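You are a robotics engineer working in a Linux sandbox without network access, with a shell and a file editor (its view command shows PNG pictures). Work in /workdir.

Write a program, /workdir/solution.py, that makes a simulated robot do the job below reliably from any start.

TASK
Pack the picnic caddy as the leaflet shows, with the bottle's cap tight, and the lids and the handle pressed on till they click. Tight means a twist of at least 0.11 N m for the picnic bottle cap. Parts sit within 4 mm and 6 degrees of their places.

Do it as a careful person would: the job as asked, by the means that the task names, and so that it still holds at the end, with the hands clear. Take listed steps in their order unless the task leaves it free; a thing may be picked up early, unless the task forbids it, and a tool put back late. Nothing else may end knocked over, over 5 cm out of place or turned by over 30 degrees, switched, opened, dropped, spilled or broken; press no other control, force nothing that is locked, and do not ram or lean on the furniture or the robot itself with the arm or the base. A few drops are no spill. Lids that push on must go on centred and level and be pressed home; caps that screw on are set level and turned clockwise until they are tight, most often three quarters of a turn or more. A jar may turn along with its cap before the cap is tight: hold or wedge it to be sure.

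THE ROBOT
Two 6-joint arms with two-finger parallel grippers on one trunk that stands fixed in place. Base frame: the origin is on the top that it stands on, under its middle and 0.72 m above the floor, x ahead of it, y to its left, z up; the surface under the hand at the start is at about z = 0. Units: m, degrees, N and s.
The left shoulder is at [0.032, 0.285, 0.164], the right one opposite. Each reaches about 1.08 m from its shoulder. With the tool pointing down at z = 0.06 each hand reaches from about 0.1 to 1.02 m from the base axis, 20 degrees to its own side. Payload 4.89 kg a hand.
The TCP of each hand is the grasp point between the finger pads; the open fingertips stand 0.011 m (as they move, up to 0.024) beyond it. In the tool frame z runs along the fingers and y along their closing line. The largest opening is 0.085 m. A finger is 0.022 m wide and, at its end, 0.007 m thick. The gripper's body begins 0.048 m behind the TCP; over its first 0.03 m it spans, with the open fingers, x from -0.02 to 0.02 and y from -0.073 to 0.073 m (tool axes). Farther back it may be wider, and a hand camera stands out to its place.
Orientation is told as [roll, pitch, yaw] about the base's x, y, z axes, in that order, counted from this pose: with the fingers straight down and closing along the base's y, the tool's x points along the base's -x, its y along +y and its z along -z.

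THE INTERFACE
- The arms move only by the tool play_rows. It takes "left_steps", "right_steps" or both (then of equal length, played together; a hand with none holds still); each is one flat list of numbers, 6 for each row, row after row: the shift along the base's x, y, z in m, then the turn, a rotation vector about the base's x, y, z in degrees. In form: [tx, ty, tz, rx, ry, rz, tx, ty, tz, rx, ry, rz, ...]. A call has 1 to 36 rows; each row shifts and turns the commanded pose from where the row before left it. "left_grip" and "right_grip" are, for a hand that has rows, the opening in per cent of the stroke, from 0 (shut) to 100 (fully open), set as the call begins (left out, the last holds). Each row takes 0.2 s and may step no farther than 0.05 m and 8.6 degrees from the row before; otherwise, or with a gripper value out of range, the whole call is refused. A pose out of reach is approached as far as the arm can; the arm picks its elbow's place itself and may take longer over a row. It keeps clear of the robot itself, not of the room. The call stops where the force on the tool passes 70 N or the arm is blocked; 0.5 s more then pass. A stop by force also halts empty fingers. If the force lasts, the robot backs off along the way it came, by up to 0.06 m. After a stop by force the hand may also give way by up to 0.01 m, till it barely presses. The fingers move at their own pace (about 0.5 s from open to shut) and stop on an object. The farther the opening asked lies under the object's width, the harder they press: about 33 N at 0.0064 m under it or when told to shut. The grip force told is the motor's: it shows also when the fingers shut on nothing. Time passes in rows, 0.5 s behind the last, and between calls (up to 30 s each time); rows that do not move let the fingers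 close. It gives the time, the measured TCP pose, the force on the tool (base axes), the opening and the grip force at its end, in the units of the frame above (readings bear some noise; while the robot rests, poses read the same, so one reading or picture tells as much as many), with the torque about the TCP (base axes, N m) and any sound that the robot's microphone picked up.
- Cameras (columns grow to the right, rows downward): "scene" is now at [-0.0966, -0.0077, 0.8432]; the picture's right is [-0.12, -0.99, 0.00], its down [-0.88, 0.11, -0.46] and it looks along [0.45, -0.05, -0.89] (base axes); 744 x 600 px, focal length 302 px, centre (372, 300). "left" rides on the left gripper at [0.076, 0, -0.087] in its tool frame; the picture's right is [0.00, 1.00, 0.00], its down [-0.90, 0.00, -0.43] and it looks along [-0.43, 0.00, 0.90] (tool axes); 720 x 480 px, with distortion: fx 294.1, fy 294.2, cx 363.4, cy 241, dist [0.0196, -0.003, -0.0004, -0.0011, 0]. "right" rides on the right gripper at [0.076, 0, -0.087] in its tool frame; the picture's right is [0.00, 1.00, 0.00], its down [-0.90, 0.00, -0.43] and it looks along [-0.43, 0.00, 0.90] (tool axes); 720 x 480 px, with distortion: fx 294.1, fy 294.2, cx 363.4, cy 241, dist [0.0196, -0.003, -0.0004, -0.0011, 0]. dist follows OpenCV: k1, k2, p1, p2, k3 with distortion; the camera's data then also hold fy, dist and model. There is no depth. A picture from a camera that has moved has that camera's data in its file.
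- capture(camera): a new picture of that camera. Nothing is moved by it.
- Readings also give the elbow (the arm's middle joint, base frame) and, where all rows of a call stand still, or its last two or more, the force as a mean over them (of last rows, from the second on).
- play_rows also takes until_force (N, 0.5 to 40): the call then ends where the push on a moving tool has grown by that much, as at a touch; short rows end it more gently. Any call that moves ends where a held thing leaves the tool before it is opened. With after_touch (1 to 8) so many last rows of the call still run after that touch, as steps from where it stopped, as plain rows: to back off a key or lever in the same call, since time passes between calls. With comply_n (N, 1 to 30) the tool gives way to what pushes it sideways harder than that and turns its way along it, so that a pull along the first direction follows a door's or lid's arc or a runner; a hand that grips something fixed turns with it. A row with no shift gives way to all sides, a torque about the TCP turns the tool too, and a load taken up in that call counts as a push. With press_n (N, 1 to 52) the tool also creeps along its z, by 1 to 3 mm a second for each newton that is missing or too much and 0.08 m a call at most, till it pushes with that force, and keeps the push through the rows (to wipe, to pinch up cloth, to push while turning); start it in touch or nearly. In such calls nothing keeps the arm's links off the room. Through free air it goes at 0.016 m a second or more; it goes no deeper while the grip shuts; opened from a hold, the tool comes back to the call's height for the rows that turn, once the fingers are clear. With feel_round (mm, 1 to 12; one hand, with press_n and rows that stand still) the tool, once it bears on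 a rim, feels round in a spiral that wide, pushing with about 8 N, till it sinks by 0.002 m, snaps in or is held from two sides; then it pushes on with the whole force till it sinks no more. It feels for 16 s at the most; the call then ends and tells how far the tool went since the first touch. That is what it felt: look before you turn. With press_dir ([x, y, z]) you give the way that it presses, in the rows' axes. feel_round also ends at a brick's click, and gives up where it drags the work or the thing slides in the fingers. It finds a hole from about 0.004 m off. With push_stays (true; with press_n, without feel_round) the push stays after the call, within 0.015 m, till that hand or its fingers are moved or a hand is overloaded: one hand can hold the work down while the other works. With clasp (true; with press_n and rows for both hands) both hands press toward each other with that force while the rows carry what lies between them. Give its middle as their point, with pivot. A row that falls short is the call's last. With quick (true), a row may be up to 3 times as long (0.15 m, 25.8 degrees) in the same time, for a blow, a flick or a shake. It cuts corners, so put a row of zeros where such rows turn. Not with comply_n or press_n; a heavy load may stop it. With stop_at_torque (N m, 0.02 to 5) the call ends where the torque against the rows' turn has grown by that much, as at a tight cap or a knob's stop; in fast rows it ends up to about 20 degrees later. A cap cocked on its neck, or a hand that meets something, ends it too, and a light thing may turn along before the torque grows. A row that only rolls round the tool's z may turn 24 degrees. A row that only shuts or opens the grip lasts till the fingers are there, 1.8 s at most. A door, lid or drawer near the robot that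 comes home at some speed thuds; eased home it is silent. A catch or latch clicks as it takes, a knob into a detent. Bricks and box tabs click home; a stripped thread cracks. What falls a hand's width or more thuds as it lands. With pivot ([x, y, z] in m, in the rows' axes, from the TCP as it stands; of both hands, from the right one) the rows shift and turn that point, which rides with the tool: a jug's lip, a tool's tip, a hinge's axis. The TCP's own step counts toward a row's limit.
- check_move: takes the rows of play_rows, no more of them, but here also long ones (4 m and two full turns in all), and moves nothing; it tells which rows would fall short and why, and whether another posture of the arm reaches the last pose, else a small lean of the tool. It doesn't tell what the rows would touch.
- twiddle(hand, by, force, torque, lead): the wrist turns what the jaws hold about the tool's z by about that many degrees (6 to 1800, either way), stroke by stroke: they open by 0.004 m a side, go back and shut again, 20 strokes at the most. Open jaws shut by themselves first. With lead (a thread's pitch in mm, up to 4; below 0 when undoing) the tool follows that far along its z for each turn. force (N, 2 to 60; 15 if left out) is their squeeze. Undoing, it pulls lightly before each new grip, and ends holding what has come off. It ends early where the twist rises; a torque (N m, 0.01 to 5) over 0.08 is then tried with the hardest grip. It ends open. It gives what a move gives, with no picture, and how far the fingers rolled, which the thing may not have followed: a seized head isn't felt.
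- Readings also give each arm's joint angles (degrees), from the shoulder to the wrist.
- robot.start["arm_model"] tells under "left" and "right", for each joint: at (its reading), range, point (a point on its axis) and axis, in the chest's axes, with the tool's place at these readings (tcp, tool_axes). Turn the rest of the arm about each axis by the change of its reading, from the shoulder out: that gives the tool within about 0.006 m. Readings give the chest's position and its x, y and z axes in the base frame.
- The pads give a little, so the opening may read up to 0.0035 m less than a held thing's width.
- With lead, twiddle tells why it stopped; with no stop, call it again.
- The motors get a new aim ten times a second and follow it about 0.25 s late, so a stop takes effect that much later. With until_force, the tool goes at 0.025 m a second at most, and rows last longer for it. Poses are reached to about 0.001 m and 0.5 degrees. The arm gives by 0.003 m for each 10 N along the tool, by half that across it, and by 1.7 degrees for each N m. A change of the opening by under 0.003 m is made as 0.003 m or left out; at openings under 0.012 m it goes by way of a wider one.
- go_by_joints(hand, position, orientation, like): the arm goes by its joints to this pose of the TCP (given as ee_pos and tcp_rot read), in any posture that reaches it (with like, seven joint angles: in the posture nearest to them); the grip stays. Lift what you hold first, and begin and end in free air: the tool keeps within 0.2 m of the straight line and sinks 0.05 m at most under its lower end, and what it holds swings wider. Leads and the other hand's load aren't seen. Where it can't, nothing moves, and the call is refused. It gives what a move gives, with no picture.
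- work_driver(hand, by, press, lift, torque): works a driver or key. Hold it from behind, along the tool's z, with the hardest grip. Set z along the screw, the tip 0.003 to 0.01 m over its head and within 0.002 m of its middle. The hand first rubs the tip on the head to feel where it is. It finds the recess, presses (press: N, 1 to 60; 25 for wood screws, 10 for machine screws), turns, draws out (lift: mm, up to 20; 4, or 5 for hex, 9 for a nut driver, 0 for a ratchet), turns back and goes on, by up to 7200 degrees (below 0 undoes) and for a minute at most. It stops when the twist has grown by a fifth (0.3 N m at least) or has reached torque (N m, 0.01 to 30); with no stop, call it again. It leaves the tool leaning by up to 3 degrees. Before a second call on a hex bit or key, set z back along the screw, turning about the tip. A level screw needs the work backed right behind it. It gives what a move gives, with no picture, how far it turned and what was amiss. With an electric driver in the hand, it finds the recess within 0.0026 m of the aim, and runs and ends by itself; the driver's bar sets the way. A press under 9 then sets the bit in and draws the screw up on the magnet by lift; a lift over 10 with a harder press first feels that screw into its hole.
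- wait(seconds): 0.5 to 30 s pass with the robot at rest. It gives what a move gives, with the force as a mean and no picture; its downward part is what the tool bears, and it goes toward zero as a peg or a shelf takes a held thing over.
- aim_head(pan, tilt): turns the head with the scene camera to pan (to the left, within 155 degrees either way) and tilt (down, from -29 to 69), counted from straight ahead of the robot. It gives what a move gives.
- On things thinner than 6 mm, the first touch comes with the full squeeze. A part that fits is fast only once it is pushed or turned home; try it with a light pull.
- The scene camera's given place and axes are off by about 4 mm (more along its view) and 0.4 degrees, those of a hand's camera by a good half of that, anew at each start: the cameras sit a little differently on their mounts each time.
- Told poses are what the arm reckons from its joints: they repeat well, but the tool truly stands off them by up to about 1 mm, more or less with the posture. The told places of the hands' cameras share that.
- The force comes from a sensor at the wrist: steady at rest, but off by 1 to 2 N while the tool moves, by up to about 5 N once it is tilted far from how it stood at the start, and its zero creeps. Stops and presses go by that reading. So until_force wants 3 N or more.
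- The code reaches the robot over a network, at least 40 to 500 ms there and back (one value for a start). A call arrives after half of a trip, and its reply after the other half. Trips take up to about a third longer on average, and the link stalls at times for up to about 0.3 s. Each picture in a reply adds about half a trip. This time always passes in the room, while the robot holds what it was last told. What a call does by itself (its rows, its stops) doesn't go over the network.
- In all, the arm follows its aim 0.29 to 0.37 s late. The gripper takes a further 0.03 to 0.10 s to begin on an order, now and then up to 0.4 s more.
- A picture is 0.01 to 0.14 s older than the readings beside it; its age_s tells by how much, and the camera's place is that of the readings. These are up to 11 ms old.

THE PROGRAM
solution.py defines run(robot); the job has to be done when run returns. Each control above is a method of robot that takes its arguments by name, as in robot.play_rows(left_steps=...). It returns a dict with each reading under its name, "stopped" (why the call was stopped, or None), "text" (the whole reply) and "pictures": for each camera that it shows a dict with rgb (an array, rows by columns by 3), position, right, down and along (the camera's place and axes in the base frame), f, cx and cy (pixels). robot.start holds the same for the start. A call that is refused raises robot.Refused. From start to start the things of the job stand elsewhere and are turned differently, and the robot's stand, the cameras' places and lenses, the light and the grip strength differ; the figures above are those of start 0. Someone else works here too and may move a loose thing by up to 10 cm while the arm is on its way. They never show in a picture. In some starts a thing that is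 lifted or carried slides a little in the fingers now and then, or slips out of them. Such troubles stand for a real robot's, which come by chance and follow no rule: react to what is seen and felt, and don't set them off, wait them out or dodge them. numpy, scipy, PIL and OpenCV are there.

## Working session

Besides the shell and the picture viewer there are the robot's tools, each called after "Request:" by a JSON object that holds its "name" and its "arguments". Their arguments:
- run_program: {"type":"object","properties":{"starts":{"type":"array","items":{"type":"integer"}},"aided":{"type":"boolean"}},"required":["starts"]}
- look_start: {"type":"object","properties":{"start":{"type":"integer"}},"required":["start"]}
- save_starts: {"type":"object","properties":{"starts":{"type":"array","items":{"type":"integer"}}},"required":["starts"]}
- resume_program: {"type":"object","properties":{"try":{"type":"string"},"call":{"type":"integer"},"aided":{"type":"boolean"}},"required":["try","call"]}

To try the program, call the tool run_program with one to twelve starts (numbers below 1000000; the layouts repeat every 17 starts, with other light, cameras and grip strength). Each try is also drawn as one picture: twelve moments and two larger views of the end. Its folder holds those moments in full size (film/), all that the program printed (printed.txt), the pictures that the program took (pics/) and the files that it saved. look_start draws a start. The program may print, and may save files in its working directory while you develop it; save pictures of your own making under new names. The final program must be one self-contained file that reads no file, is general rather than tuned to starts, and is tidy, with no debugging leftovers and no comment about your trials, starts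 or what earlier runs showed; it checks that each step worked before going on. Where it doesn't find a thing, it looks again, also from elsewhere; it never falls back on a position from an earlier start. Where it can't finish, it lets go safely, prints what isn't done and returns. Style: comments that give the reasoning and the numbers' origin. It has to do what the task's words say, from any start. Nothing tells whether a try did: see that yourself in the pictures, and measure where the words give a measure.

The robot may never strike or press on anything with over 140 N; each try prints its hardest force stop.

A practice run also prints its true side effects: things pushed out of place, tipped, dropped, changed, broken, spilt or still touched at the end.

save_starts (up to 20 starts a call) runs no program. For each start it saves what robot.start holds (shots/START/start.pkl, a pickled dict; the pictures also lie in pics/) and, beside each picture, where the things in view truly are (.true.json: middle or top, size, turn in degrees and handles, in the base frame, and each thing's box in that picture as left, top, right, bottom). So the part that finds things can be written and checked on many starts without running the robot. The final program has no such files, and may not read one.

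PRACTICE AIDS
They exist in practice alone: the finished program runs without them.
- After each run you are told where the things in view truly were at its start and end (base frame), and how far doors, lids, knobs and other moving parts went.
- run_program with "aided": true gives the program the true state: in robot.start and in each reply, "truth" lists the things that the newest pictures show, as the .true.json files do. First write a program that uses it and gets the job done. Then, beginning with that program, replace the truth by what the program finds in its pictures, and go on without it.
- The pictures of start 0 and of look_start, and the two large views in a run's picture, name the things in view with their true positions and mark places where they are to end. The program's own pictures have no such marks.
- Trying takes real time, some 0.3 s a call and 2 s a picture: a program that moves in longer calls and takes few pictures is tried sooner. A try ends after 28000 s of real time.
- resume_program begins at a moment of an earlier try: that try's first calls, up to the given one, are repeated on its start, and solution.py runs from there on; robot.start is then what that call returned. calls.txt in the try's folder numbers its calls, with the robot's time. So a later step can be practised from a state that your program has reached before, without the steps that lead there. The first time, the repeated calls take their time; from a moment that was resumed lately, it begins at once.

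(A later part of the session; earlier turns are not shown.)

```bash
cd /workdir && cat src/50_see.py src/60_find.py
```

```text
# ======================================================================================
# Pictures
# ======================================================================================
class Camera:
    """What is learnt about one hand's camera: its pose in the tool's frame and its colour cast.
    The place told with a picture is only a first guess: against the told tool it wanders by
    over a millimetre as the wrist rolls, which a camera that is screwed on cannot do."""

    def __init__(self, picture, tool):
        axes = np.stack([picture["right"], picture["down"], picture["along"]], 1)
        self.seat = np.linalg.inv(tool) @ frame(picture["position"], Rotation.from_matrix(axes).as_matrix())
        self.greys = []

    def balanced(self, rgb):
        """The picture scaled so that the grey table reads 1 in every channel."""
        sample = rgb[::6, ::6].reshape(-1, 3) + 1.0
        grey = sample[(sample.min(1) > 45) & (sample.max(1) < 1.35 * sample.min(1))]
        level = np.median(grey if len(grey) > 200 else sample, axis=0)
        if len(grey) > 200 or not self.greys:
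            self.greys.append(level / level.mean())
        return (rgb / (np.median(self.greys, axis=0) * level.mean())).astype(np.float32)


# Colours as ranges of log(red / green) and log(green / blue), wide enough for shade and gloss.
COLOURS = {"green": ((-0.7, -0.04), (0.16, 2.5)), "orange": ((0.34, 2.5), (0.1, 2.5)),
           "yellow": ((0.05, 0.42), (0.45, 2.5)), "cream": ((0.0, 0.24), (0.045, 0.3)),
           "olive": ((-0.5, 0.02), (0.14, 2.5)),
           "steel": ((-0.09, 0.07), (-0.1, 0.06)), "paper": ((-0.03, 0.14), (-0.04, 0.14))}
COLOUR_OF = {"caddy": "orange", "handle": "orange", "spoon": "yellow", "cap": "cream", "beaker": "cream",
             "leaflet": "paper", "fork": "olive", **dict.fromkeys(TUBS, "steel"),
             **dict.fromkeys(("bottle", "gift box") + LIDS, "green")}


class View:
    """A hand camera's picture, with all that is needed to lay a model over it."""

    def __init__(self, camera, picture, tool, opening, capsules):
        self.camera, self.lens, self.tool = camera, picture, tool
        self.rgb = camera.balanced(picture["rgb"])
        self.size = np.array(self.rgb.shape[1::-1])
        self.cache = {}
        self.free_depth = self.paint_robot(opening, capsules)

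    @property
    def pose(self):
        return self.tool @ self.camera.seat

    def project(self, points, pose=None):
        """Pixels and depths of points in the base frame (OpenCV's lens model)."""
        pose = self.pose if pose is None else pose
        x, y, depth = np.moveaxis((points - pose[:3, 3]) @ pose[:3, :3], -1, 0)
        x, y = x / np.maximum(depth, 0.01), y / np.maximum(depth, 0.01)
        k1, k2, p1, p2, _ = self.lens["dist"]
        r2 = np.minimum(x * x + y * y, 3.0)  # far outside the picture the polynomial would fold back
        scale = 1 + r2 * (k1 + k2 * r2)
        column = self.lens["f"] * (x * scale + 2 * p1 * x * y + p2 * (r2 + 2 * x * x)) + self.lens["cx"]
        row = self.lens["fy"] * (y * scale + 2 * p2 * x * y + p1 * (r2 + 2 * y * y)) + self.lens["cy"]
        return np.stack([column, row], -1), depth

    def paint_robot(self, opening, capsules):
        """For each pixel, how far the camera sees before the robot itself is in the way."""
        free = np.full(self.rgb.shape[:2], 9.0, np.float32)
        balls = [(*self.project(middle), radius) for ends, radius in capsules
                 for middle in np.linspace(*ends, int(np.linalg.norm(ends[1] - ends[0]) / 0.03) + 2)]
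        for pixel, depth, radius in sorted(balls, key=lambda ball: -ball[1]):
            if depth > 0.1 and abs(pixel).max() < 1500:
                cv2.circle(free, pixel.astype(int), int(1.1 * self.lens["f"] * radius / depth), depth, -1)
        pads, rest = gripper_boxes(opening)
        for box in pads + rest[:2] + [((-0.02, 0.02), (-0.075, 0.075), (-0.06, -0.048))]:
            corners = apply(self.tool, list(itertools.product(*box)))
            hull = cv2.convexHull(self.project(corners)[0].astype(np.int32))
            cv2.fillConvexPoly(free, hull, 0)
            cv2.polylines(free, [hull], True, 0, 7)  # a few pixels for what the boxes are off by
        free[:4], free[-4:], free[:, :4], free[:, -4:] = 0, 0, 0, 0
        return free

    def without(self, things):
        """This view with the known things blanked out, so that they cannot pass for others."""
        view = copy.copy(self)
        view.free_depth = self.free_depth.copy()
        for thing in things:
            for solid in thing.shape if thing.kind in COLOUR_OF else ():
                pixels, depths = self.project(apply(thing.pose, solid.skin()))
                if (depths > 0.03).any():
                    hull = cv2.convexHull(pixels[depths > 0.03].astype(np.int32))
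                    cv2.fillConvexPoly(view.free_depth, hull, 0)
                    cv2.polylines(view.free_depth, [hull], True, 0, 5)
        return view

    def at(self, image, pixels):
        column, row = np.moveaxis(np.clip(pixels + 0.5, 0, self.size - 1).astype(int), -1, 0)
        return image[row, column]

    def shows(self, pixels, depths):
        return (depths > 0.03) & (depths < self.at(self.free_depth, pixels))

    def coloured(self, kind, spread=0):
        """Where the picture has this kind of thing's colour within spread pixels, from 0 to 1."""
        key = COLOUR_OF[kind], spread
        if key not in self.cache:
            log = np.log(cv2.GaussianBlur(self.rgb, (0, 0), 1.0) + 0.04)  # the offset calms dark grain
            mask = cv2.inRange(-np.diff(log, axis=2), *np.array(COLOURS[key[0]]).T)
            mask = cv2.dilate(cv2.GaussianBlur(mask, (0, 0), 1.0), np.ones((2 * spread + 1,) * 2))
            self.cache[key] = (mask / 255).astype(np.float16)
        return self.cache[key]

    def edges(self, blur):
        """The edges' direction within about blur pixels, as the cosine and sine of twice the
        normal's angle. Their length saturates, so that a faint rim counts like a bold one."""
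        if blur not in self.cache:
            smooth = cv2.GaussianBlur(self.rgb, (0, 0), 0.7)
            across, down = (cv2.Sobel(smooth, -1, *order, scale=1 / 8) for order in ((1, 0), (0, 1)))
            xx, yy, xy = (cv2.GaussianBlur((a * b).mean(2), (0, 0), blur)
                          for a, b in ((across, across), (down, down), (across, down)))
            grain = 3 * np.median(xx + yy) + 1e-4
            self.cache[blur] = (np.dstack([xx - yy, 2 * xy]) / (xx + yy + grain)[..., None]).astype(np.float16)
        return self.cache[blur]


# ======================================================================================
# Laying a thing's outline over the pictures
# ======================================================================================
def ring_edge(middle, radius, cap, count, hollow=False):
    """Rows (point, tangent, the normals of the two faces that meet) along a round edge."""
    angles = 2 * np.pi * (np.arange(count) + 0.5) / count
    out = np.stack([np.cos(angles), np.sin(angles), 0 * angles], 1)
    return np.stack([middle + radius * out, np.cross(UP, out), cap + 0 * out, -out if hollow else out], 1)


def straight_edge(start, end, first, second):
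    """The same along a straight edge; its corners are left out."""
    length = np.linalg.norm(end - start)
    count = int(np.clip(length / 0.005, min(length / 0.0015, 3), 14))
    points = start + (end - start) * (np.arange(count)[:, None] + 0.7) / (count + 0.4)
    return np.stack([points, *(unit(v) + 0 * points for v in (end - start, first, second))], 1)


def square_edges(solid, middle=(0, 0, 0), hollow=False):
    """The edges of a square solid: up its corners and round its two ends. Of a hole, its mouth."""
    signs = np.array([[1, 1], [-1, 1], [-1, -1], [1, -1]])
    corners = middle + solid.offset + np.array([np.c_[signs * (x, y), np.full(4, z)]
                                                for x, y, z in zip(solid.half_x, solid.half_y, solid.z)])
    following = np.roll(corners, -1, axis=1)
    faces = np.cross(following[:-1] - corners[:-1], corners[1:] - corners[:-1]) * (-1 if hollow else 1)
    edges = [straight_edge(corners[-1, i], following[-1, i], UP, faces[-1, i]) for i in range(4)]
    if not hollow:
        edges += [straight_edge(corners[0, i], following[0, i], -UP, faces[0, i]) for i in range(4)]
        edges += [straight_edge(corners[level, i], corners[level + 1, i], faces[level, i - 1], faces[level, i])
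                  for level in range(len(faces)) for i in range(4)]
    return edges


# Inner radii of the open rims: without them a fit takes a rim's inner edge for its outer one.
RIM_INSIDE = {"beaker": 0.0243, "bottle": 0.0132, "small tub": 0.0199, "medium tub": 0.0229, "large tub": 0.0259}


@functools.cache
def sharp_edges(kind):
    edges = []
    for solid in SHAPES[kind]:
        if solid.is_round:
            edges += [ring_edge(solid.z[0] * UP, solid.half_x[0], -UP, 20)]
            if solid is SHAPES[kind][-1]:
                edges += [ring_edge(solid.z[-1] * UP, solid.half_x[-1], UP, 48)]
        elif isinstance(solid, Solid):
            edges += square_edges(solid)
    if kind in RIM_INSIDE:
        edges += [ring_edge(SHAPES[kind][-1].z[-1] * UP, RIM_INSIDE[kind], UP, 32, hollow=True)]
    if kind == "caddy":
        for x, y, radius in WELLS.values():
            edges += [ring_edge([x * MM, y * MM, CADDY_TOP], radius * MM, UP, 32, hollow=True)]
        for x, y, half_x, half_y in SLOTS.values():
            edges += square_edges(block(half_x, half_y, -1, 0), [x * MM, y * MM, CADDY_TOP], hollow=True)
    return np.concatenate(edges)


def outline(kind, eyes, step=1):
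    """A thing's edges as seen from eyes (N x 3, in its own frame): points, tangents, directions
    into the thing (N x S x 3 each) and whether each faces the eye."""
    point, tangent, first, second = sharp_edges(kind)[::step].transpose(1, 0, 2)
    sight = eyes[:, None] - point
    faces = np.array([(sight * first).sum(-1), (sight * second).sum(-1)]) > 0
    # The edges of a flat part lie too close together to be told apart, but for its contour.
    facing = faces[0] ^ faces[1] if kind in FLAT else faces[0] | faces[1]
    pieces = [(point + 0 * sight, tangent + 0 * sight, -first - second + 0 * sight, facing)]
    for solid in SHAPES[kind]:  # round sides have their edges where the line of sight grazes them
        if isinstance(solid, Loop):
            line, tangent = (np.tile(values[::step], (2, 1)) for values in (solid.line, solid.tangents))
            across = np.cross(tangent, unit(eyes[:, None] - line)) * np.repeat([1, -1], len(line) // 2)[:, None]
            out = unit(across)
            pieces.append((line + solid.radius * out, tangent + 0 * out, -out, np.linalg.norm(across, axis=-1) > 0.3))
        elif solid.is_round:
            count = max(int(np.ptp(solid.z) / 0.007 / step), 1)
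            z = np.tile(solid.z[0] + np.ptp(solid.z) * (np.arange(count) + 0.5) / count, 2)
            radius = np.interp(z, solid.z, solid.half_x)
            slope = (np.interp(z + 1e-5, solid.z, solid.half_x) - radius) / 1e-5
            cosine = (radius + slope * (eyes[:, 2:] - z)) / np.maximum(np.hypot(eyes[:, :1], eyes[:, 1:2]), 1e-6)
            angle = np.arctan2(eyes[:, 1:2], eyes[:, :1]) + np.repeat([1, -1], count) * np.arccos(cosine.clip(-1, 1))
            out = np.stack([np.cos(angle), np.sin(angle), 0 * angle], -1)
            pieces.append((radius[:, None] * out + z[:, None] * UP, slope[:, None] * out + UP, -out, abs(cosine) < 0.9))
    return [np.concatenate(part, axis=1) for part in zip(*pieces)]


def drawn(view, kind, poses, step=1):
    """The outline of a thing at each of the poses in a view: its points in the thing's frame,
    their pixels, the outward normals in the picture and whether each can show."""
    eyes = ((view.pose[:3, 3] - poses[:, :3, 3])[:, None] @ poses[:, :3, :3])[:, 0]
    points, tangents, inward, facing = outline(kind, eyes, step)
    pixels, depths = view.project(carried(poses, points))
    along = unit(view.project(carried(poses, points + 1e-4 * tangents))[0] - pixels)
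    # Seen from the eye, the thing lies on this side of its edge.
    side = np.sign((np.cross(points - eyes[:, None], tangents) * inward).sum(-1))
    normals = side[..., None] * np.stack([along[..., 1], -along[..., 0]], -1)
    return points, pixels, normals, facing & view.shows(pixels, depths)


def rough_scores(kind, poses, views, blur, step):
    """For many poses, the share of the outline that has an edge nearby and the colour within."""
    hits, counts = np.zeros(len(poses)), np.zeros(len(poses))
    for view in views:
        pixels, depths = view.project(carried(poses, [[0, 0, SHAPES[kind][-1].z[-1] / 2]])[:, 0])
        framed = np.flatnonzero((depths > 0.05) & (depths < 0.75) & (abs(pixels / view.size - 0.5) < 0.6).all(1))
        for batch in np.array_split(framed, len(framed) // 3000 + 1):
            _, pixels, normals, seen = drawn(view, kind, poses[batch], step)
            x, y = np.moveaxis(normals, -1, 0)
            edge = view.at(view.edges(blur), pixels)
            match = (edge[..., 0] * (x * x - y * y) + edge[..., 1] * 2 * x * y).clip(-0.3, 1)
            hits[batch] += (seen * match * view.at(view.coloured(kind, blur), pixels - blur * normals)).sum(1)
            counts[batch] += seen.sum(1)
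    return hits / (counts + 40 / step)  # the added count keeps a glimpse from scoring high


def hidden(points, eye, things):
    """Whether the line of sight to each point passes through one of the things."""
    reach = np.r_[0.003, 0.006, np.arange(0.01, 0.1, 0.005), np.arange(0.1, 0.4, 0.01)]
    sight = eye - points
    rays = points[:, None] + np.minimum(reach, np.linalg.norm(sight, axis=1)[:, None])[..., None] * unit(sight)[:, None]
    return np.any([(thing.distance(rays, 0.0) < -0.0006).any(1) for thing in things], axis=0)


def find_edges(view, kind, pixels, normals, reach):
    """Looks along each normal, up to reach pixels, for an edge with the thing's colour within.
    Gives how far out it lies and how sure it is (0 to 1)."""
    offsets = np.arange(-reach - 1, reach + 1.1, 0.5)
    line = pixels[:, None] + offsets[:, None] * normals[:, None]
    beside = normals[:, None, ::-1] * [1, -1]
    profile = np.mean([cv2.remap(view.rgb, (line + side * beside).astype(np.float32), None, cv2.INTER_CUBIC)
                       for side in (-1, 0, 1)], axis=0)
    slope = np.sqrt(((profile[:, 2:] - profile[:, :-2]) ** 2).mean(2))
    before, here, after = slope[:, :-2], slope[:, 1:-1], slope[:, 2:]
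    offsets = offsets[2:-2]
    colour, beyond = (view.at(view.coloured(kind), line[:, 2:-2] + side * normals[:, None]) for side in (-1.5, 1.5))
    if kind in FLAT:  # its other side is within reach too; there the colour lies beyond the edge
        colour = colour * (colour >= beyond)
    # A step of 5 % of the table's brightness in one pixel stands well clear of the grain.
    sure = (here >= before) & (here > after)
    sure = sure * here ** 2 / (here ** 2 + 0.035 ** 2) * np.minimum(0.15 + 1.5 * colour, 1)
    best = (sure * here ** 0.3 * np.exp(-0.5 * (offsets / reach) ** 2)).argmax(1)
    before, here, after, sure = (values[np.arange(len(best)), best] for values in (before, here, after, sure))
    return offsets[best] + 0.25 * ((after - before) / np.maximum(2 * here - before - after, 1e-9)).clip(-1, 1), sure


def nudge(change):
    """A small change of pose from shifts in mm and turns in degrees."""
    return frame(change[:3] * MM, Rotation.from_rotvec(change[3:], degrees=True).as_matrix())


SEAT_DOUBT = np.array([2.5, 2.5, 2.5, 0.3, 0.3, 0.3])  # mm and degrees, as the task tells


def fit(thing, views, things, doubt, reaches=(4, 2, 1.5), basis=None, calibrate=False):
    """The pose, near the thing's own, at which its outline lies best on the edges in the views.
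    Doubt tells how far it may be off (mm, degrees) along and about the axes of the basis, its own
    by default. With calibrate, the seat of the views' camera is fitted too. Also gives the share
    of the visible outline that then lies on an edge, and the number of visible points."""
    basis = thing.pose if basis is None else basis
    within = np.linalg.inv(basis) @ thing.pose
    doubt = np.r_[doubt, SEAT_DOUBT * calibrate]
    free = np.flatnonzero(doubt)
    change = np.zeros(12)
    others = [other for other in things if other is not thing]

    def pose_of(change):
        return basis @ nudge(change[:6]) @ within

    def misses(change):
        pose, seat = pose_of(change), nudge(change[6:])
        return np.concatenate([((view.project(apply(pose, points), view.pose @ seat)[0] - found) * normals).sum(1)
                               for view, points, normals, found, _ in matches])

    for reach in reaches:
        pose, matches = pose_of(change), []
        for view in views:
            points, _, normals, seen = (part[0] for part in drawn(view, thing.kind, pose[None]))
            if seen.sum() >= 4:
                seen[seen] = ~hidden(apply(pose, points[seen]), view.pose[:3, 3], others + [Thing(thing.kind, pose)])
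            if seen.sum() >= 4:
                pixels = view.project(apply(pose, points[seen]), view.pose @ nudge(change[6:]))[0]
                offsets, sure = find_edges(view, thing.kind, pixels, normals[seen], reach)
                matches.append((view, points[seen], normals[seen], pixels + offsets[:, None] * normals[seen], sure))
        if not matches:
            return thing.pose, 0.0, 0
        sure = np.concatenate([match[-1] for match in matches])
        miss = misses(change)
        slopes = np.stack([(misses(change + 0.01 * np.eye(12)[i]) - miss) / 0.01 for i in free], 1)
        step = np.zeros(len(free))
        for scale in np.geomspace(reach, reach / 4, 5):  # stray edges lose their weight by and by
            weights = sure / (1 + ((miss + slopes @ step) / scale) ** 2) ** 2
            prior = doubt[free] ** -2.0
            step = -np.linalg.solve(slopes.T * weights @ slopes + np.diag(prior),
                                    slopes.T * weights @ miss + prior * change[free])
        change[free] += step
    share = (sure * np.exp(-0.5 * (misses(change) / 0.8) ** 2)).mean()
    if calibrate:
        views[0].camera.seat = views[0].camera.seat @ nudge(change[6:])
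    return pose_of(change), share, len(sure)


# ======================================================================================
# Finding things on the table
# ======================================================================================
TABLE = np.array([[-0.1, -0.9], [0.85, 0.9]])  # corners of what the arms can reach and see
RACK_FLOOR = 0.005  # flat parts stand so high in their racks


def resting_pose(kind, lying):
    """The pose of a thing that stands or lies with its middle over the origin."""
    thing = Thing(kind, np.eye(4))
    if not lying:
        return frame(RACK_FLOOR * UP * (kind in FLAT))
    axes = rot_y(90) @ rot_z(90)
    return frame(-(thing.skin @ axes[2]).min() * UP - thing.height / 2 * axes[:, 2], axes)


def placed(rest, spots):
    """The resting pose at each of the spots (x, y, yaw)."""
    poses = np.tile(np.eye(4), (len(spots), 1, 1))
    poses[:, :3, :3] = Rotation.from_euler("z", spots[:, 2:], degrees=True).as_matrix()
    poses[:, :2, 3] = spots[:, :2]
    return poses @ rest


def rack_of(part):
    return Thing("rack", frame(part.pose[:3, 3] * [1, 1, 0], rot_z(yaw_of(part.pose))))


def settle(thing, views, things, reaches=(4, 2, 1.5)):
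    """Fits a thing that rests on the table or, with some play, in its rack."""
    lying = lean_of(thing.pose) > 45
    if thing.kind in FLAT and not lying:
        # A single view is that of the hand about to take it, edge on: it tells nothing sideways.
        sideways = 6.0 if len(views) > 1 else 0.0
        return fit(thing, views, things + [rack_of(thing)], [sideways, 4, 0, 1.5, sideways / 8, 3], reaches)
    turn = 0.0 if thing.is_round and not lying else 6.0
    return fit(thing, views, things, [6, 6, 0, 0, 0, turn], reaches, frame(thing.middle))


def candidates(kind, lying, views, things, region):
    """Where in the region a thing of this kind may rest, as (score, thing), from a coarse grid
    of spots, a finer one round the best of these and a fit at the best of those."""
    rest = resting_pose(kind, lying)
    model = Thing(kind, rest)
    step = np.clip(model.bound / 9, 0.007, 0.02)
    grid = np.stack(np.meshgrid(*(np.arange(low, high, step) for low, high in region.T)), -1).reshape(-1, 2)
    middles = np.c_[grid, np.full(len(grid), model.middle[2])]
    votes, seen = np.zeros(len(grid)), np.zeros(len(grid))
    for view in views:
        pixels, depths = view.project(middles)
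        shows = view.shows(pixels, depths) & (depths < 0.75)
        votes += shows * view.at(view.coloured(kind, 4), pixels)
        seen += shows
    free = np.all([thing.distance(middles) > 0.008 for thing in things if thing.kind != "rack"] + [seen > 0], axis=0)
    grid = grid[free & (votes > 0.55 * seen)]
    if len(grid) == 0:
        return []
    turning = lying or not model.is_round
    extent = np.linalg.norm(apply(rest, model.skin)[:, :2], axis=1).max()
    turn = min(np.degrees(step / extent), 20) if turning else 360.0
    # Of a part that looks the same from behind, the side toward the robot is taken as its front.
    yaws = np.arange(-180, 180 if lying or kind == "caddy" else 0, turn)
    spots = np.array([(x, y, yaw) for x, y in grid for yaw in yaws])
    blur = 3 if step < 0.012 else 6
    spots = spots[np.argsort(-rough_scores(kind, placed(rest, spots), views, blur, 4))[:120]]
    around = np.array(list(itertools.product((-1, 0, 1), (-1, 0, 1), (-1, 0, 1) if turning else (0,))))
    spots = (spots[:, None] + around * [step, step, turn] / 3).reshape(-1, 3)
    scores = rough_scores(kind, placed(rest, spots), views, blur // 2 + 1, 2)
    found = []
    while len(found) < 5 and scores.max() > 0.15:
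        best = spots[scores.argmax()]
        thing = Thing(kind, placed(rest, best[None])[0])
        thing.pose, share, count = settle(thing, views, things, reaches=(blur + 2, 3, 2, 1.5))
        found.append((share * count / (count + 0.5 * len(sharp_edges(kind))), thing))
        scores[(np.linalg.norm(spots[:, :2] - best[:2], axis=1) < 0.02) & (abs(wrap(spots[:, 2] - best[2])) < 90)] = 0
    return found


def overlap(first, second):
    points = np.vstack([apply(first.pose, first.skin), first.middle])
    return second.distance(points).min() < -0.003 or first.distance(second.middle[None]).min() < 0


# Things that can be taken for one another compete; the boldest come first and explain away
# edges that would mislead the search for the faint steel tubs.
RIVALS = [("caddy",), ("gift box",), ("leaflet",), ("bottle",), ("handle",), ("spoon",), ("fork",),
          ("beaker", "cap"), LIDS, TUBS]
LEAST_SCORE = 0.3


def search(wanted, views, things, lying=False, region=TABLE):
    """Looks for things of the wanted kinds (a list, with repeats) and gives those it finds."""
    wanted, found = list(wanted), []
    for kinds in RIVALS:
        if not set(kinds) & set(wanted):
            continue
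        rest = [view.without(things + found) for view in views]
        offers = [offer for kind in kinds if kind in wanted
                  for offer in candidates(kind, lying, rest, things + found, region)]
        if DEBUG: DEBUG(offers)
        for score, thing in sorted(offers, key=lambda offer: -offer[0]):
            solid = [other for other in things + found if other.kind != "rack"]
            if score > LEAST_SCORE and thing.kind in wanted and not any(overlap(thing, other) for other in solid):
                wanted.remove(thing.kind)
                found.append(thing)
    return found
DEBUG=None
```

```bash
cd /workdir && cat src/70_arms.py src/80_table.py
```

```text
# ======================================================================================
# Driving the robot
# ======================================================================================
class Setback(Exception):
    """Something went otherwise than planned; the step is begun afresh from what is then seen."""


def steps_between(poses):
    """The rows that lead from each pose to the next."""
    turns = Rotation.from_matrix(poses[1:, :3, :3] @ poses[:-1, :3, :3].transpose(0, 2, 1))
    return np.c_[np.diff(poses[:, :3, 3], axis=0), turns.as_rotvec(degrees=True)]


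class Arms:
    """The robot's controls in terms of poses and paths, with its latest readings."""

    def __init__(self, robot):
        self.robot, self.readings = robot, robot.start
        self.cameras = {hand: Camera(robot.start["pictures"][hand], self.tool(hand)) for hand in HANDS}
        self.sunk = {}  # after a push: how much deeper than the tool its commanded pose lies
        self.clicks = 0  # how many have been heard

    def call(self, control, **arguments):
        self.readings = getattr(self.robot, control)(**arguments)
        self.clicks += any(sound in str(self.readings.get("heard")) for sound in ("snap", "click"))
        return self.readings

    def joints(self, hand):
        return np.delete(self.readings[hand + "_joint angles"], 2)  # the third reading is a dummy

    def tool(self, hand):
        turn = Rotation.from_euler("xyz", self.readings[hand + "_tcp_rot"], degrees=True)
        return frame(self.readings[hand + "_ee_pos"], turn.as_matrix() @ TOOL_DOWN)

    def opening(self, hand):
        return self.readings[hand + "_grip_width"]

    def capsules(self, hand):
        """The rest of the robot, as it now stands in this hand's way."""
        return POST + arm_capsules(OTHER[hand], self.joints(OTHER[hand]))

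    def rows(self, hand, rows, opening=None, **options):
        """Plays rows of steps and tells why they were stopped, if they were."""
        if opening is not None:
            options[hand + "_grip"] = float(np.clip(100 * opening / STROKE, 0, 100))
        reply = self.call("play_rows", **{hand + "_steps": np.ravel(rows).tolist()}, **options)
        return reply["stopped"] or ("out of reach" if "out of reach" in reply["text"] else None)

    def through(self, hand, poses, opening=None, **options):
        """Takes the tool through the poses, one a row, and lets it come to rest."""
        for batch in np.array_split(poses, np.arange(35, len(poses), 35)):
            start = shifted(self.tool(hand), -self.sunk.pop(hand, 0) * UP)
            stopped = self.rows(hand, steps_between(np.array([start, *batch, batch[-1]])), opening, **options)
            if stopped:
                return stopped
        log('     off',(self.tool(hand)-poses[-1])[:3,3]*1000,Rotation.from_matrix(self.tool(hand)[:3,:3]@poses[-1][:3,:3].T).as_rotvec(degrees=True))
        return None

    def straight(self, hand, goal, step=0.012, opening=None, **options):
        """Takes the tool to the goal in a straight line, in steps of at most that length."""
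        start = self.tool(hand)
        shift, turn = goal[:3, 3] - start[:3, 3], Rotation.from_matrix(goal[:3, :3] @ start[:3, :3].T)
        count = int(max(np.linalg.norm(shift) / step, np.degrees(turn.magnitude()) / 3)) + 1
        poses = [frame(start[:3, 3] + share * shift, (turn ** share).as_matrix() @ start[:3, :3])
                 for share in np.arange(1, count + 1) / count]
        return self.through(hand, poses, opening, **options)

    def allows(self, hand, *paths):
        """Whether the robot, which keeps its own distance from itself, would follow these paths
        of joint angles one after the other."""
        picked = [path[np.linspace(-1, len(path) - 1, 36 // len(paths) + 1).astype(int)[1:]] for path in paths]
        poses = np.array([self.tool(hand), *arm_chain(hand, np.vstack(picked))[0]])
        try:
            return "fall short" not in self.robot.check_move(**{hand + "_steps": steps_between(poses).ravel().tolist()})["text"]
        except self.robot.Refused:
            return False

    def follow(self, sweep, path):
        """Plays a path of joint angles: at 0.2 m/s in the open, and down to a third of that where
        room is tight, because the arm lags behind its rows and so cuts corners."""
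        if abs(path[-1] - path[0]).max() < 0.5:
            return
        poses = arm_chain(sweep.hand, path)[0]
        shifts, turns = np.linalg.norm(steps_between(poses).reshape(-1, 2, 3), axis=2).T
        rows = np.max([shifts / 0.04, turns / 7, abs(np.diff(path, axis=0)).max(1) / 9], axis=0)
        tight = 1 - sweep.slack(path).min(1).clip(0) / sweep.AMPLE
        clock = np.r_[0, np.cumsum(rows * (1 + tight[1:] + tight[:-1]))]
        middles = np.arange(np.ceil(clock[-1]) + 2) + 0.5
        ticks = np.cumsum(np.minimum(np.minimum(middles, middles[::-1]) / 2, 1))  # eased over two rows at each end
        ticks *= clock[-1] / ticks[-1]
        joints = np.stack([np.interp(ticks, clock, angles) for angles in path.T], 1)
        stopped = self.through(sweep.hand, arm_chain(sweep.hand, joints)[0])
        if stopped:
            raise Setback(f"the {sweep.hand} arm was stopped on its way: {stopped}")

    def set_opening(self, hand, opening):
        self.rows(hand, np.zeros((2, 6)), opening)

    def press(self, hand, force, rows, **options):
        """Plays rows while pushing straight down. Arm and pads give by 0.4 mm a newton."""
        self.sunk[hand] = 0.0004 * force
        return self.rows(hand, rows, press_n=force, press_dir=[0, 0, -1], **options)

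    def look(self, hand):
        picture = self.robot.capture(camera=hand)["pictures"][hand]
        own = arm_capsules(hand, self.joints(hand))[:4]
        return View(self.cameras[hand], picture, self.tool(hand), self.opening(hand), self.capsules(hand) + own)


# ======================================================================================
# Keeping track of what is on the table
# ======================================================================================
PARTS = ["bottle", "cap", "beaker", "beaker", "spoon", "fork", *TUBS, *LIDS, "handle"]  # in the leaflet's order
TALL = ["caddy", "gift box", "leaflet", "bottle", "handle", "spoon", "fork"]
NEEDED = ["caddy"] + PARTS
LEAST_SHARE = 0.25  # of an outline, so much lies on edges where the thing truly is, and far less elsewhere
LOOKOUT = 0.37  # a hand so high clears the leaflet, the tallest thing, by 0.09 m


class Table:
    """Where the things are, as far as the cameras have shown, and how to get about among them."""

    def __init__(self, arms):
        self.arms = arms
        self.loose = []  # whatever stands by itself
        self.packed = {}  # part: its pose in the caddy's frame
        self.fast = set()  # the packed parts that are screwed tight or clicked home
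        self.fixtures = []  # racks and the wall
        self.hints = []  # where lost things were last
        self.hold = None  # the part in a hand, if any

    @property
    def things(self):
        return self.loose + list(self.packed) + self.fixtures

    @property
    def caddy(self):
        return next((thing for thing in self.loose if thing.kind == "caddy"), None)

    def packed_of(self, kind):
        return next((part for part in self.packed if part.kind == kind), None)

    def move_caddy(self, pose):
        self.caddy.pose = pose
        for part, seat in self.packed.items():
            part.pose = pose @ seat

    def put(self, part, pose):
        """Notes that the part is in the caddy, at this pose."""
        self.loose = [thing for thing in self.loose if thing is not part]
        part.pose, self.packed[part] = pose, np.linalg.inv(self.caddy.pose) @ pose

    def missing(self, kinds):
        """Those of the kinds, with their repeats, that are not accounted for."""
        known = collections.Counter(thing.kind for thing in self.things)
        return list((collections.Counter(kinds) - known).elements())

    def sweep(self, hand):
        """The judge of this hand's postures, with the part that it may hold."""
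        load = self.hold.part if self.hold and self.hold.hand == hand else None
        skin = None if load is None else apply(self.hold.within, load.skin)
        things = [thing for thing in self.things if thing is not load]
        return Sweep(hand, things, self.arms.capsules(hand), self.arms.opening(hand), skin)

    def go(self, hand, joints, *onward):
        """Moves the arm to these joint angles if there is a free way, and tells whether it did.
        The robot must also be willing to go on from there to any onward ones."""
        sweep = self.sweep(hand)
        if not np.isfinite(sweep.strain([joints])[0]):
            return False
        path = sweep.route(self.arms.joints(hand), joints, DETOURS)
        if path is None or not self.arms.allows(hand, np.vstack([path, *onward])):
            return False
        try:
            self.arms.follow(sweep, path)
        finally:
            if self.hold:
                self.hold.track()
        return True

    def park(self, hand):
        """Folds the arm up out of the way, turned outward if there is room for its shoulder."""
        turn, roll = self.arms.joints(hand)[[0, 5]]
        return any(self.go(hand, posture(to, PARK_REACH, PARK_HEIGHT, roll))
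                   for to in (min(turn, -20), min(turn, 0), turn))

    def look_round(self, hand, turn, reach, rolls):
        """Views from the lookout height, with the wrist rolled to each of these angles."""
        if abs(self.arms.joints(hand)[5] - rolls[-1]) < abs(self.arms.joints(hand)[5] - rolls[0]):
            rolls = rolls[::-1]
        return [self.arms.look(hand) for roll in rolls if self.go(hand, posture(turn, reach, LOOKOUT, roll))]

    def look_over(self, hand, spot, heights):
        """Views of a spot from above, from as many sides as there are heights."""
        base = (ARM_BASE * MIRROR[hand])[:2]
        away = spot[:2] - base
        spot = base + unit(away) * np.clip(np.linalg.norm(away), 0.3, 0.72)
        rolls = np.linspace(-120, 120, len(heights)) * (1 if self.arms.joints(hand)[5] < 0 else -1)
        views = []
        for height, roll in zip(heights, rolls):
            for z in (height, max(height + 0.1, LOOKOUT)):
                joints, reachable = solve_joints(hand, frame([*spot, z], TOOL_DOWN))
                if reachable[0] and self.go(hand, np.r_[joints[0, :5], roll]):
                    views.append(self.arms.look(hand))
                    break
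        return views

    def take_in(self, kinds, views, region=TABLE):
        """Adds what the views show of the missing things of these kinds."""
        for lying in (False, True):
            wanted = [kind for kind in self.missing(kinds) if not lying or kind in PARTS]
            for thing in search(wanted, views, self.things, lying, region):
                self.loose.append(thing)
                if thing.kind in FLAT and not lying:
                    self.fixtures.append(rack_of(thing))

    def lose(self, thing, reason):
        """Gives up a thing's place; the search for it will begin where it was last."""
        self.hints.append(thing.middle)
        self.packed.pop(thing, None)
        self.loose = [other for other in self.loose if other is not thing]
        return Setback(f"the {thing.kind} {reason}")

    def see_again(self, view, part):
        """Corrects a part's pose from a close view."""
        if part in self.packed:
            self.see_caddy(view)
            doubt = [1.5, 1.5, 0.3, 0.2, 0.2, 0] if part.is_round else [0.3, 0.3, 0.3, 1.5, 0.3, 1]
            pose, share, _ = fit(part, [view], self.things, doubt, (5, 3, 2, 1.5))
            self.packed[part] = np.linalg.inv(self.caddy.pose) @ pose
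        else:
            pose, share, _ = settle(part, [view], self.things, (10, 6, 3, 2, 1.5))
        if share < (LEAST_SHARE / 2 if part in self.packed else LEAST_SHARE):  # steel mirrors the caddy
            raise self.lose(part, "is not where it was")
        part.pose = pose

    def see_caddy(self, view):
        pose, share, _ = fit(self.caddy, [view], self.things, [3, 3, 0.5, 0, 0, 1.5], (8, 5, 3, 2, 1.5))
        if share < 0.4:
            raise self.lose(self.caddy, "is not where it was")
        self.move_caddy(pose)

    def find_lost(self):
        """Looks for the things whose places were given up, first round where they were last."""
        views = []
        while self.hints and self.missing(NEEDED):
            spot = self.hints.pop()
            for hand in sorted(HANDS, key=lambda hand: np.linalg.norm(self.arms.tool(hand)[:3, 3] - spot)):
                if self.missing(NEEDED):
                    views += self.look_over(hand, spot, (0.25, 0.3, 0.25))
                    self.take_in(NEEDED, views, spot[:2] + np.array([[-0.25], [0.25]]))
        self.hints = []
        self.look_further(NEEDED, views)
        if self.missing(NEEDED):
            raise Setback("cannot find the " + ", the ".join(self.missing(NEEDED)))
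        self.move_caddy(self.caddy.pose)

    def first_survey(self):
        """Finds the tall things, learns how each camera sits, then finds all the rest."""
        for hand in HANDS:
            tool = self.arms.tool(hand)
            self.arms.straight(hand, shifted(tool, max(LOOKOUT - tool[2, 3], 0) * UP), 0.03, STROKE)
        # A swinging shoulder would knock the bottle or the cutlery over, so the arms keep their
        # first joint still until it is known where those stand.
        views = [view for hand in HANDS
                 for view in self.look_round(hand, self.arms.joints(hand)[0], 0.36, (-150, -50, 50, 150))]
        self.take_in(TALL, views)
        views += self.look_further(["caddy", "leaflet", "bottle", "spoon", "fork"], views)
        if self.caddy is None:
            raise Setback("the caddy is nowhere to be seen")
        for hand in sorted(HANDS, key=lambda hand: -self.arms.joints(hand)[0]):
            close = self.look_over(hand, self.caddy.middle, (0.14, 0.28, 0.2))
            own = [view for view in views if view.camera is self.arms.cameras[hand]] + close
            self.caddy.pose = fit(self.caddy, own, self.things, [3, 3, 0, 0, 0, 1], (8, 5, 3, 2, 1.5, 1.5),
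                                  calibrate=True)[0]
            views += close + self.look_round(hand, 0, 0.36, (-130, 0, 130))
        self.loose, self.fixtures = [], []
        self.take_in(TALL + PARTS[1:4] + PARTS[6:12], views)
        self.look_further(["caddy", "leaflet"] + PARTS, views)
        back = max(apply(thing.pose, thing.skin)[:, 0].max() for thing in self.things)
        self.fixtures.append(Thing("wall", frame([back + 0.02, 0, 0])))  # it is no nearer than this

    def look_further(self, kinds, views=()):
        """Looks from one place after another, those first that swing a shoulder least, until
        nothing of these kinds is missing. Gives the new views."""
        stations = [(hand, turn, reach) for hand in HANDS
                    for turn, reach in ((0, 0.36), (35, 0.4), (-35, 0.4), (10, 0.62), (-75, 0.36))]
        new = []
        while stations and self.missing(kinds):
            hand, turn, reach = min(stations, key=lambda at: abs(at[1] - self.arms.joints(at[0])[0]) + abs(at[1]) / 2)
            stations.remove((hand, turn, reach))
            more = self.look_round(hand, turn, reach, (-150, -50, 50, 150))
            if more:
                new += more
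                self.take_in(kinds, [*views, *new])
        return new
```

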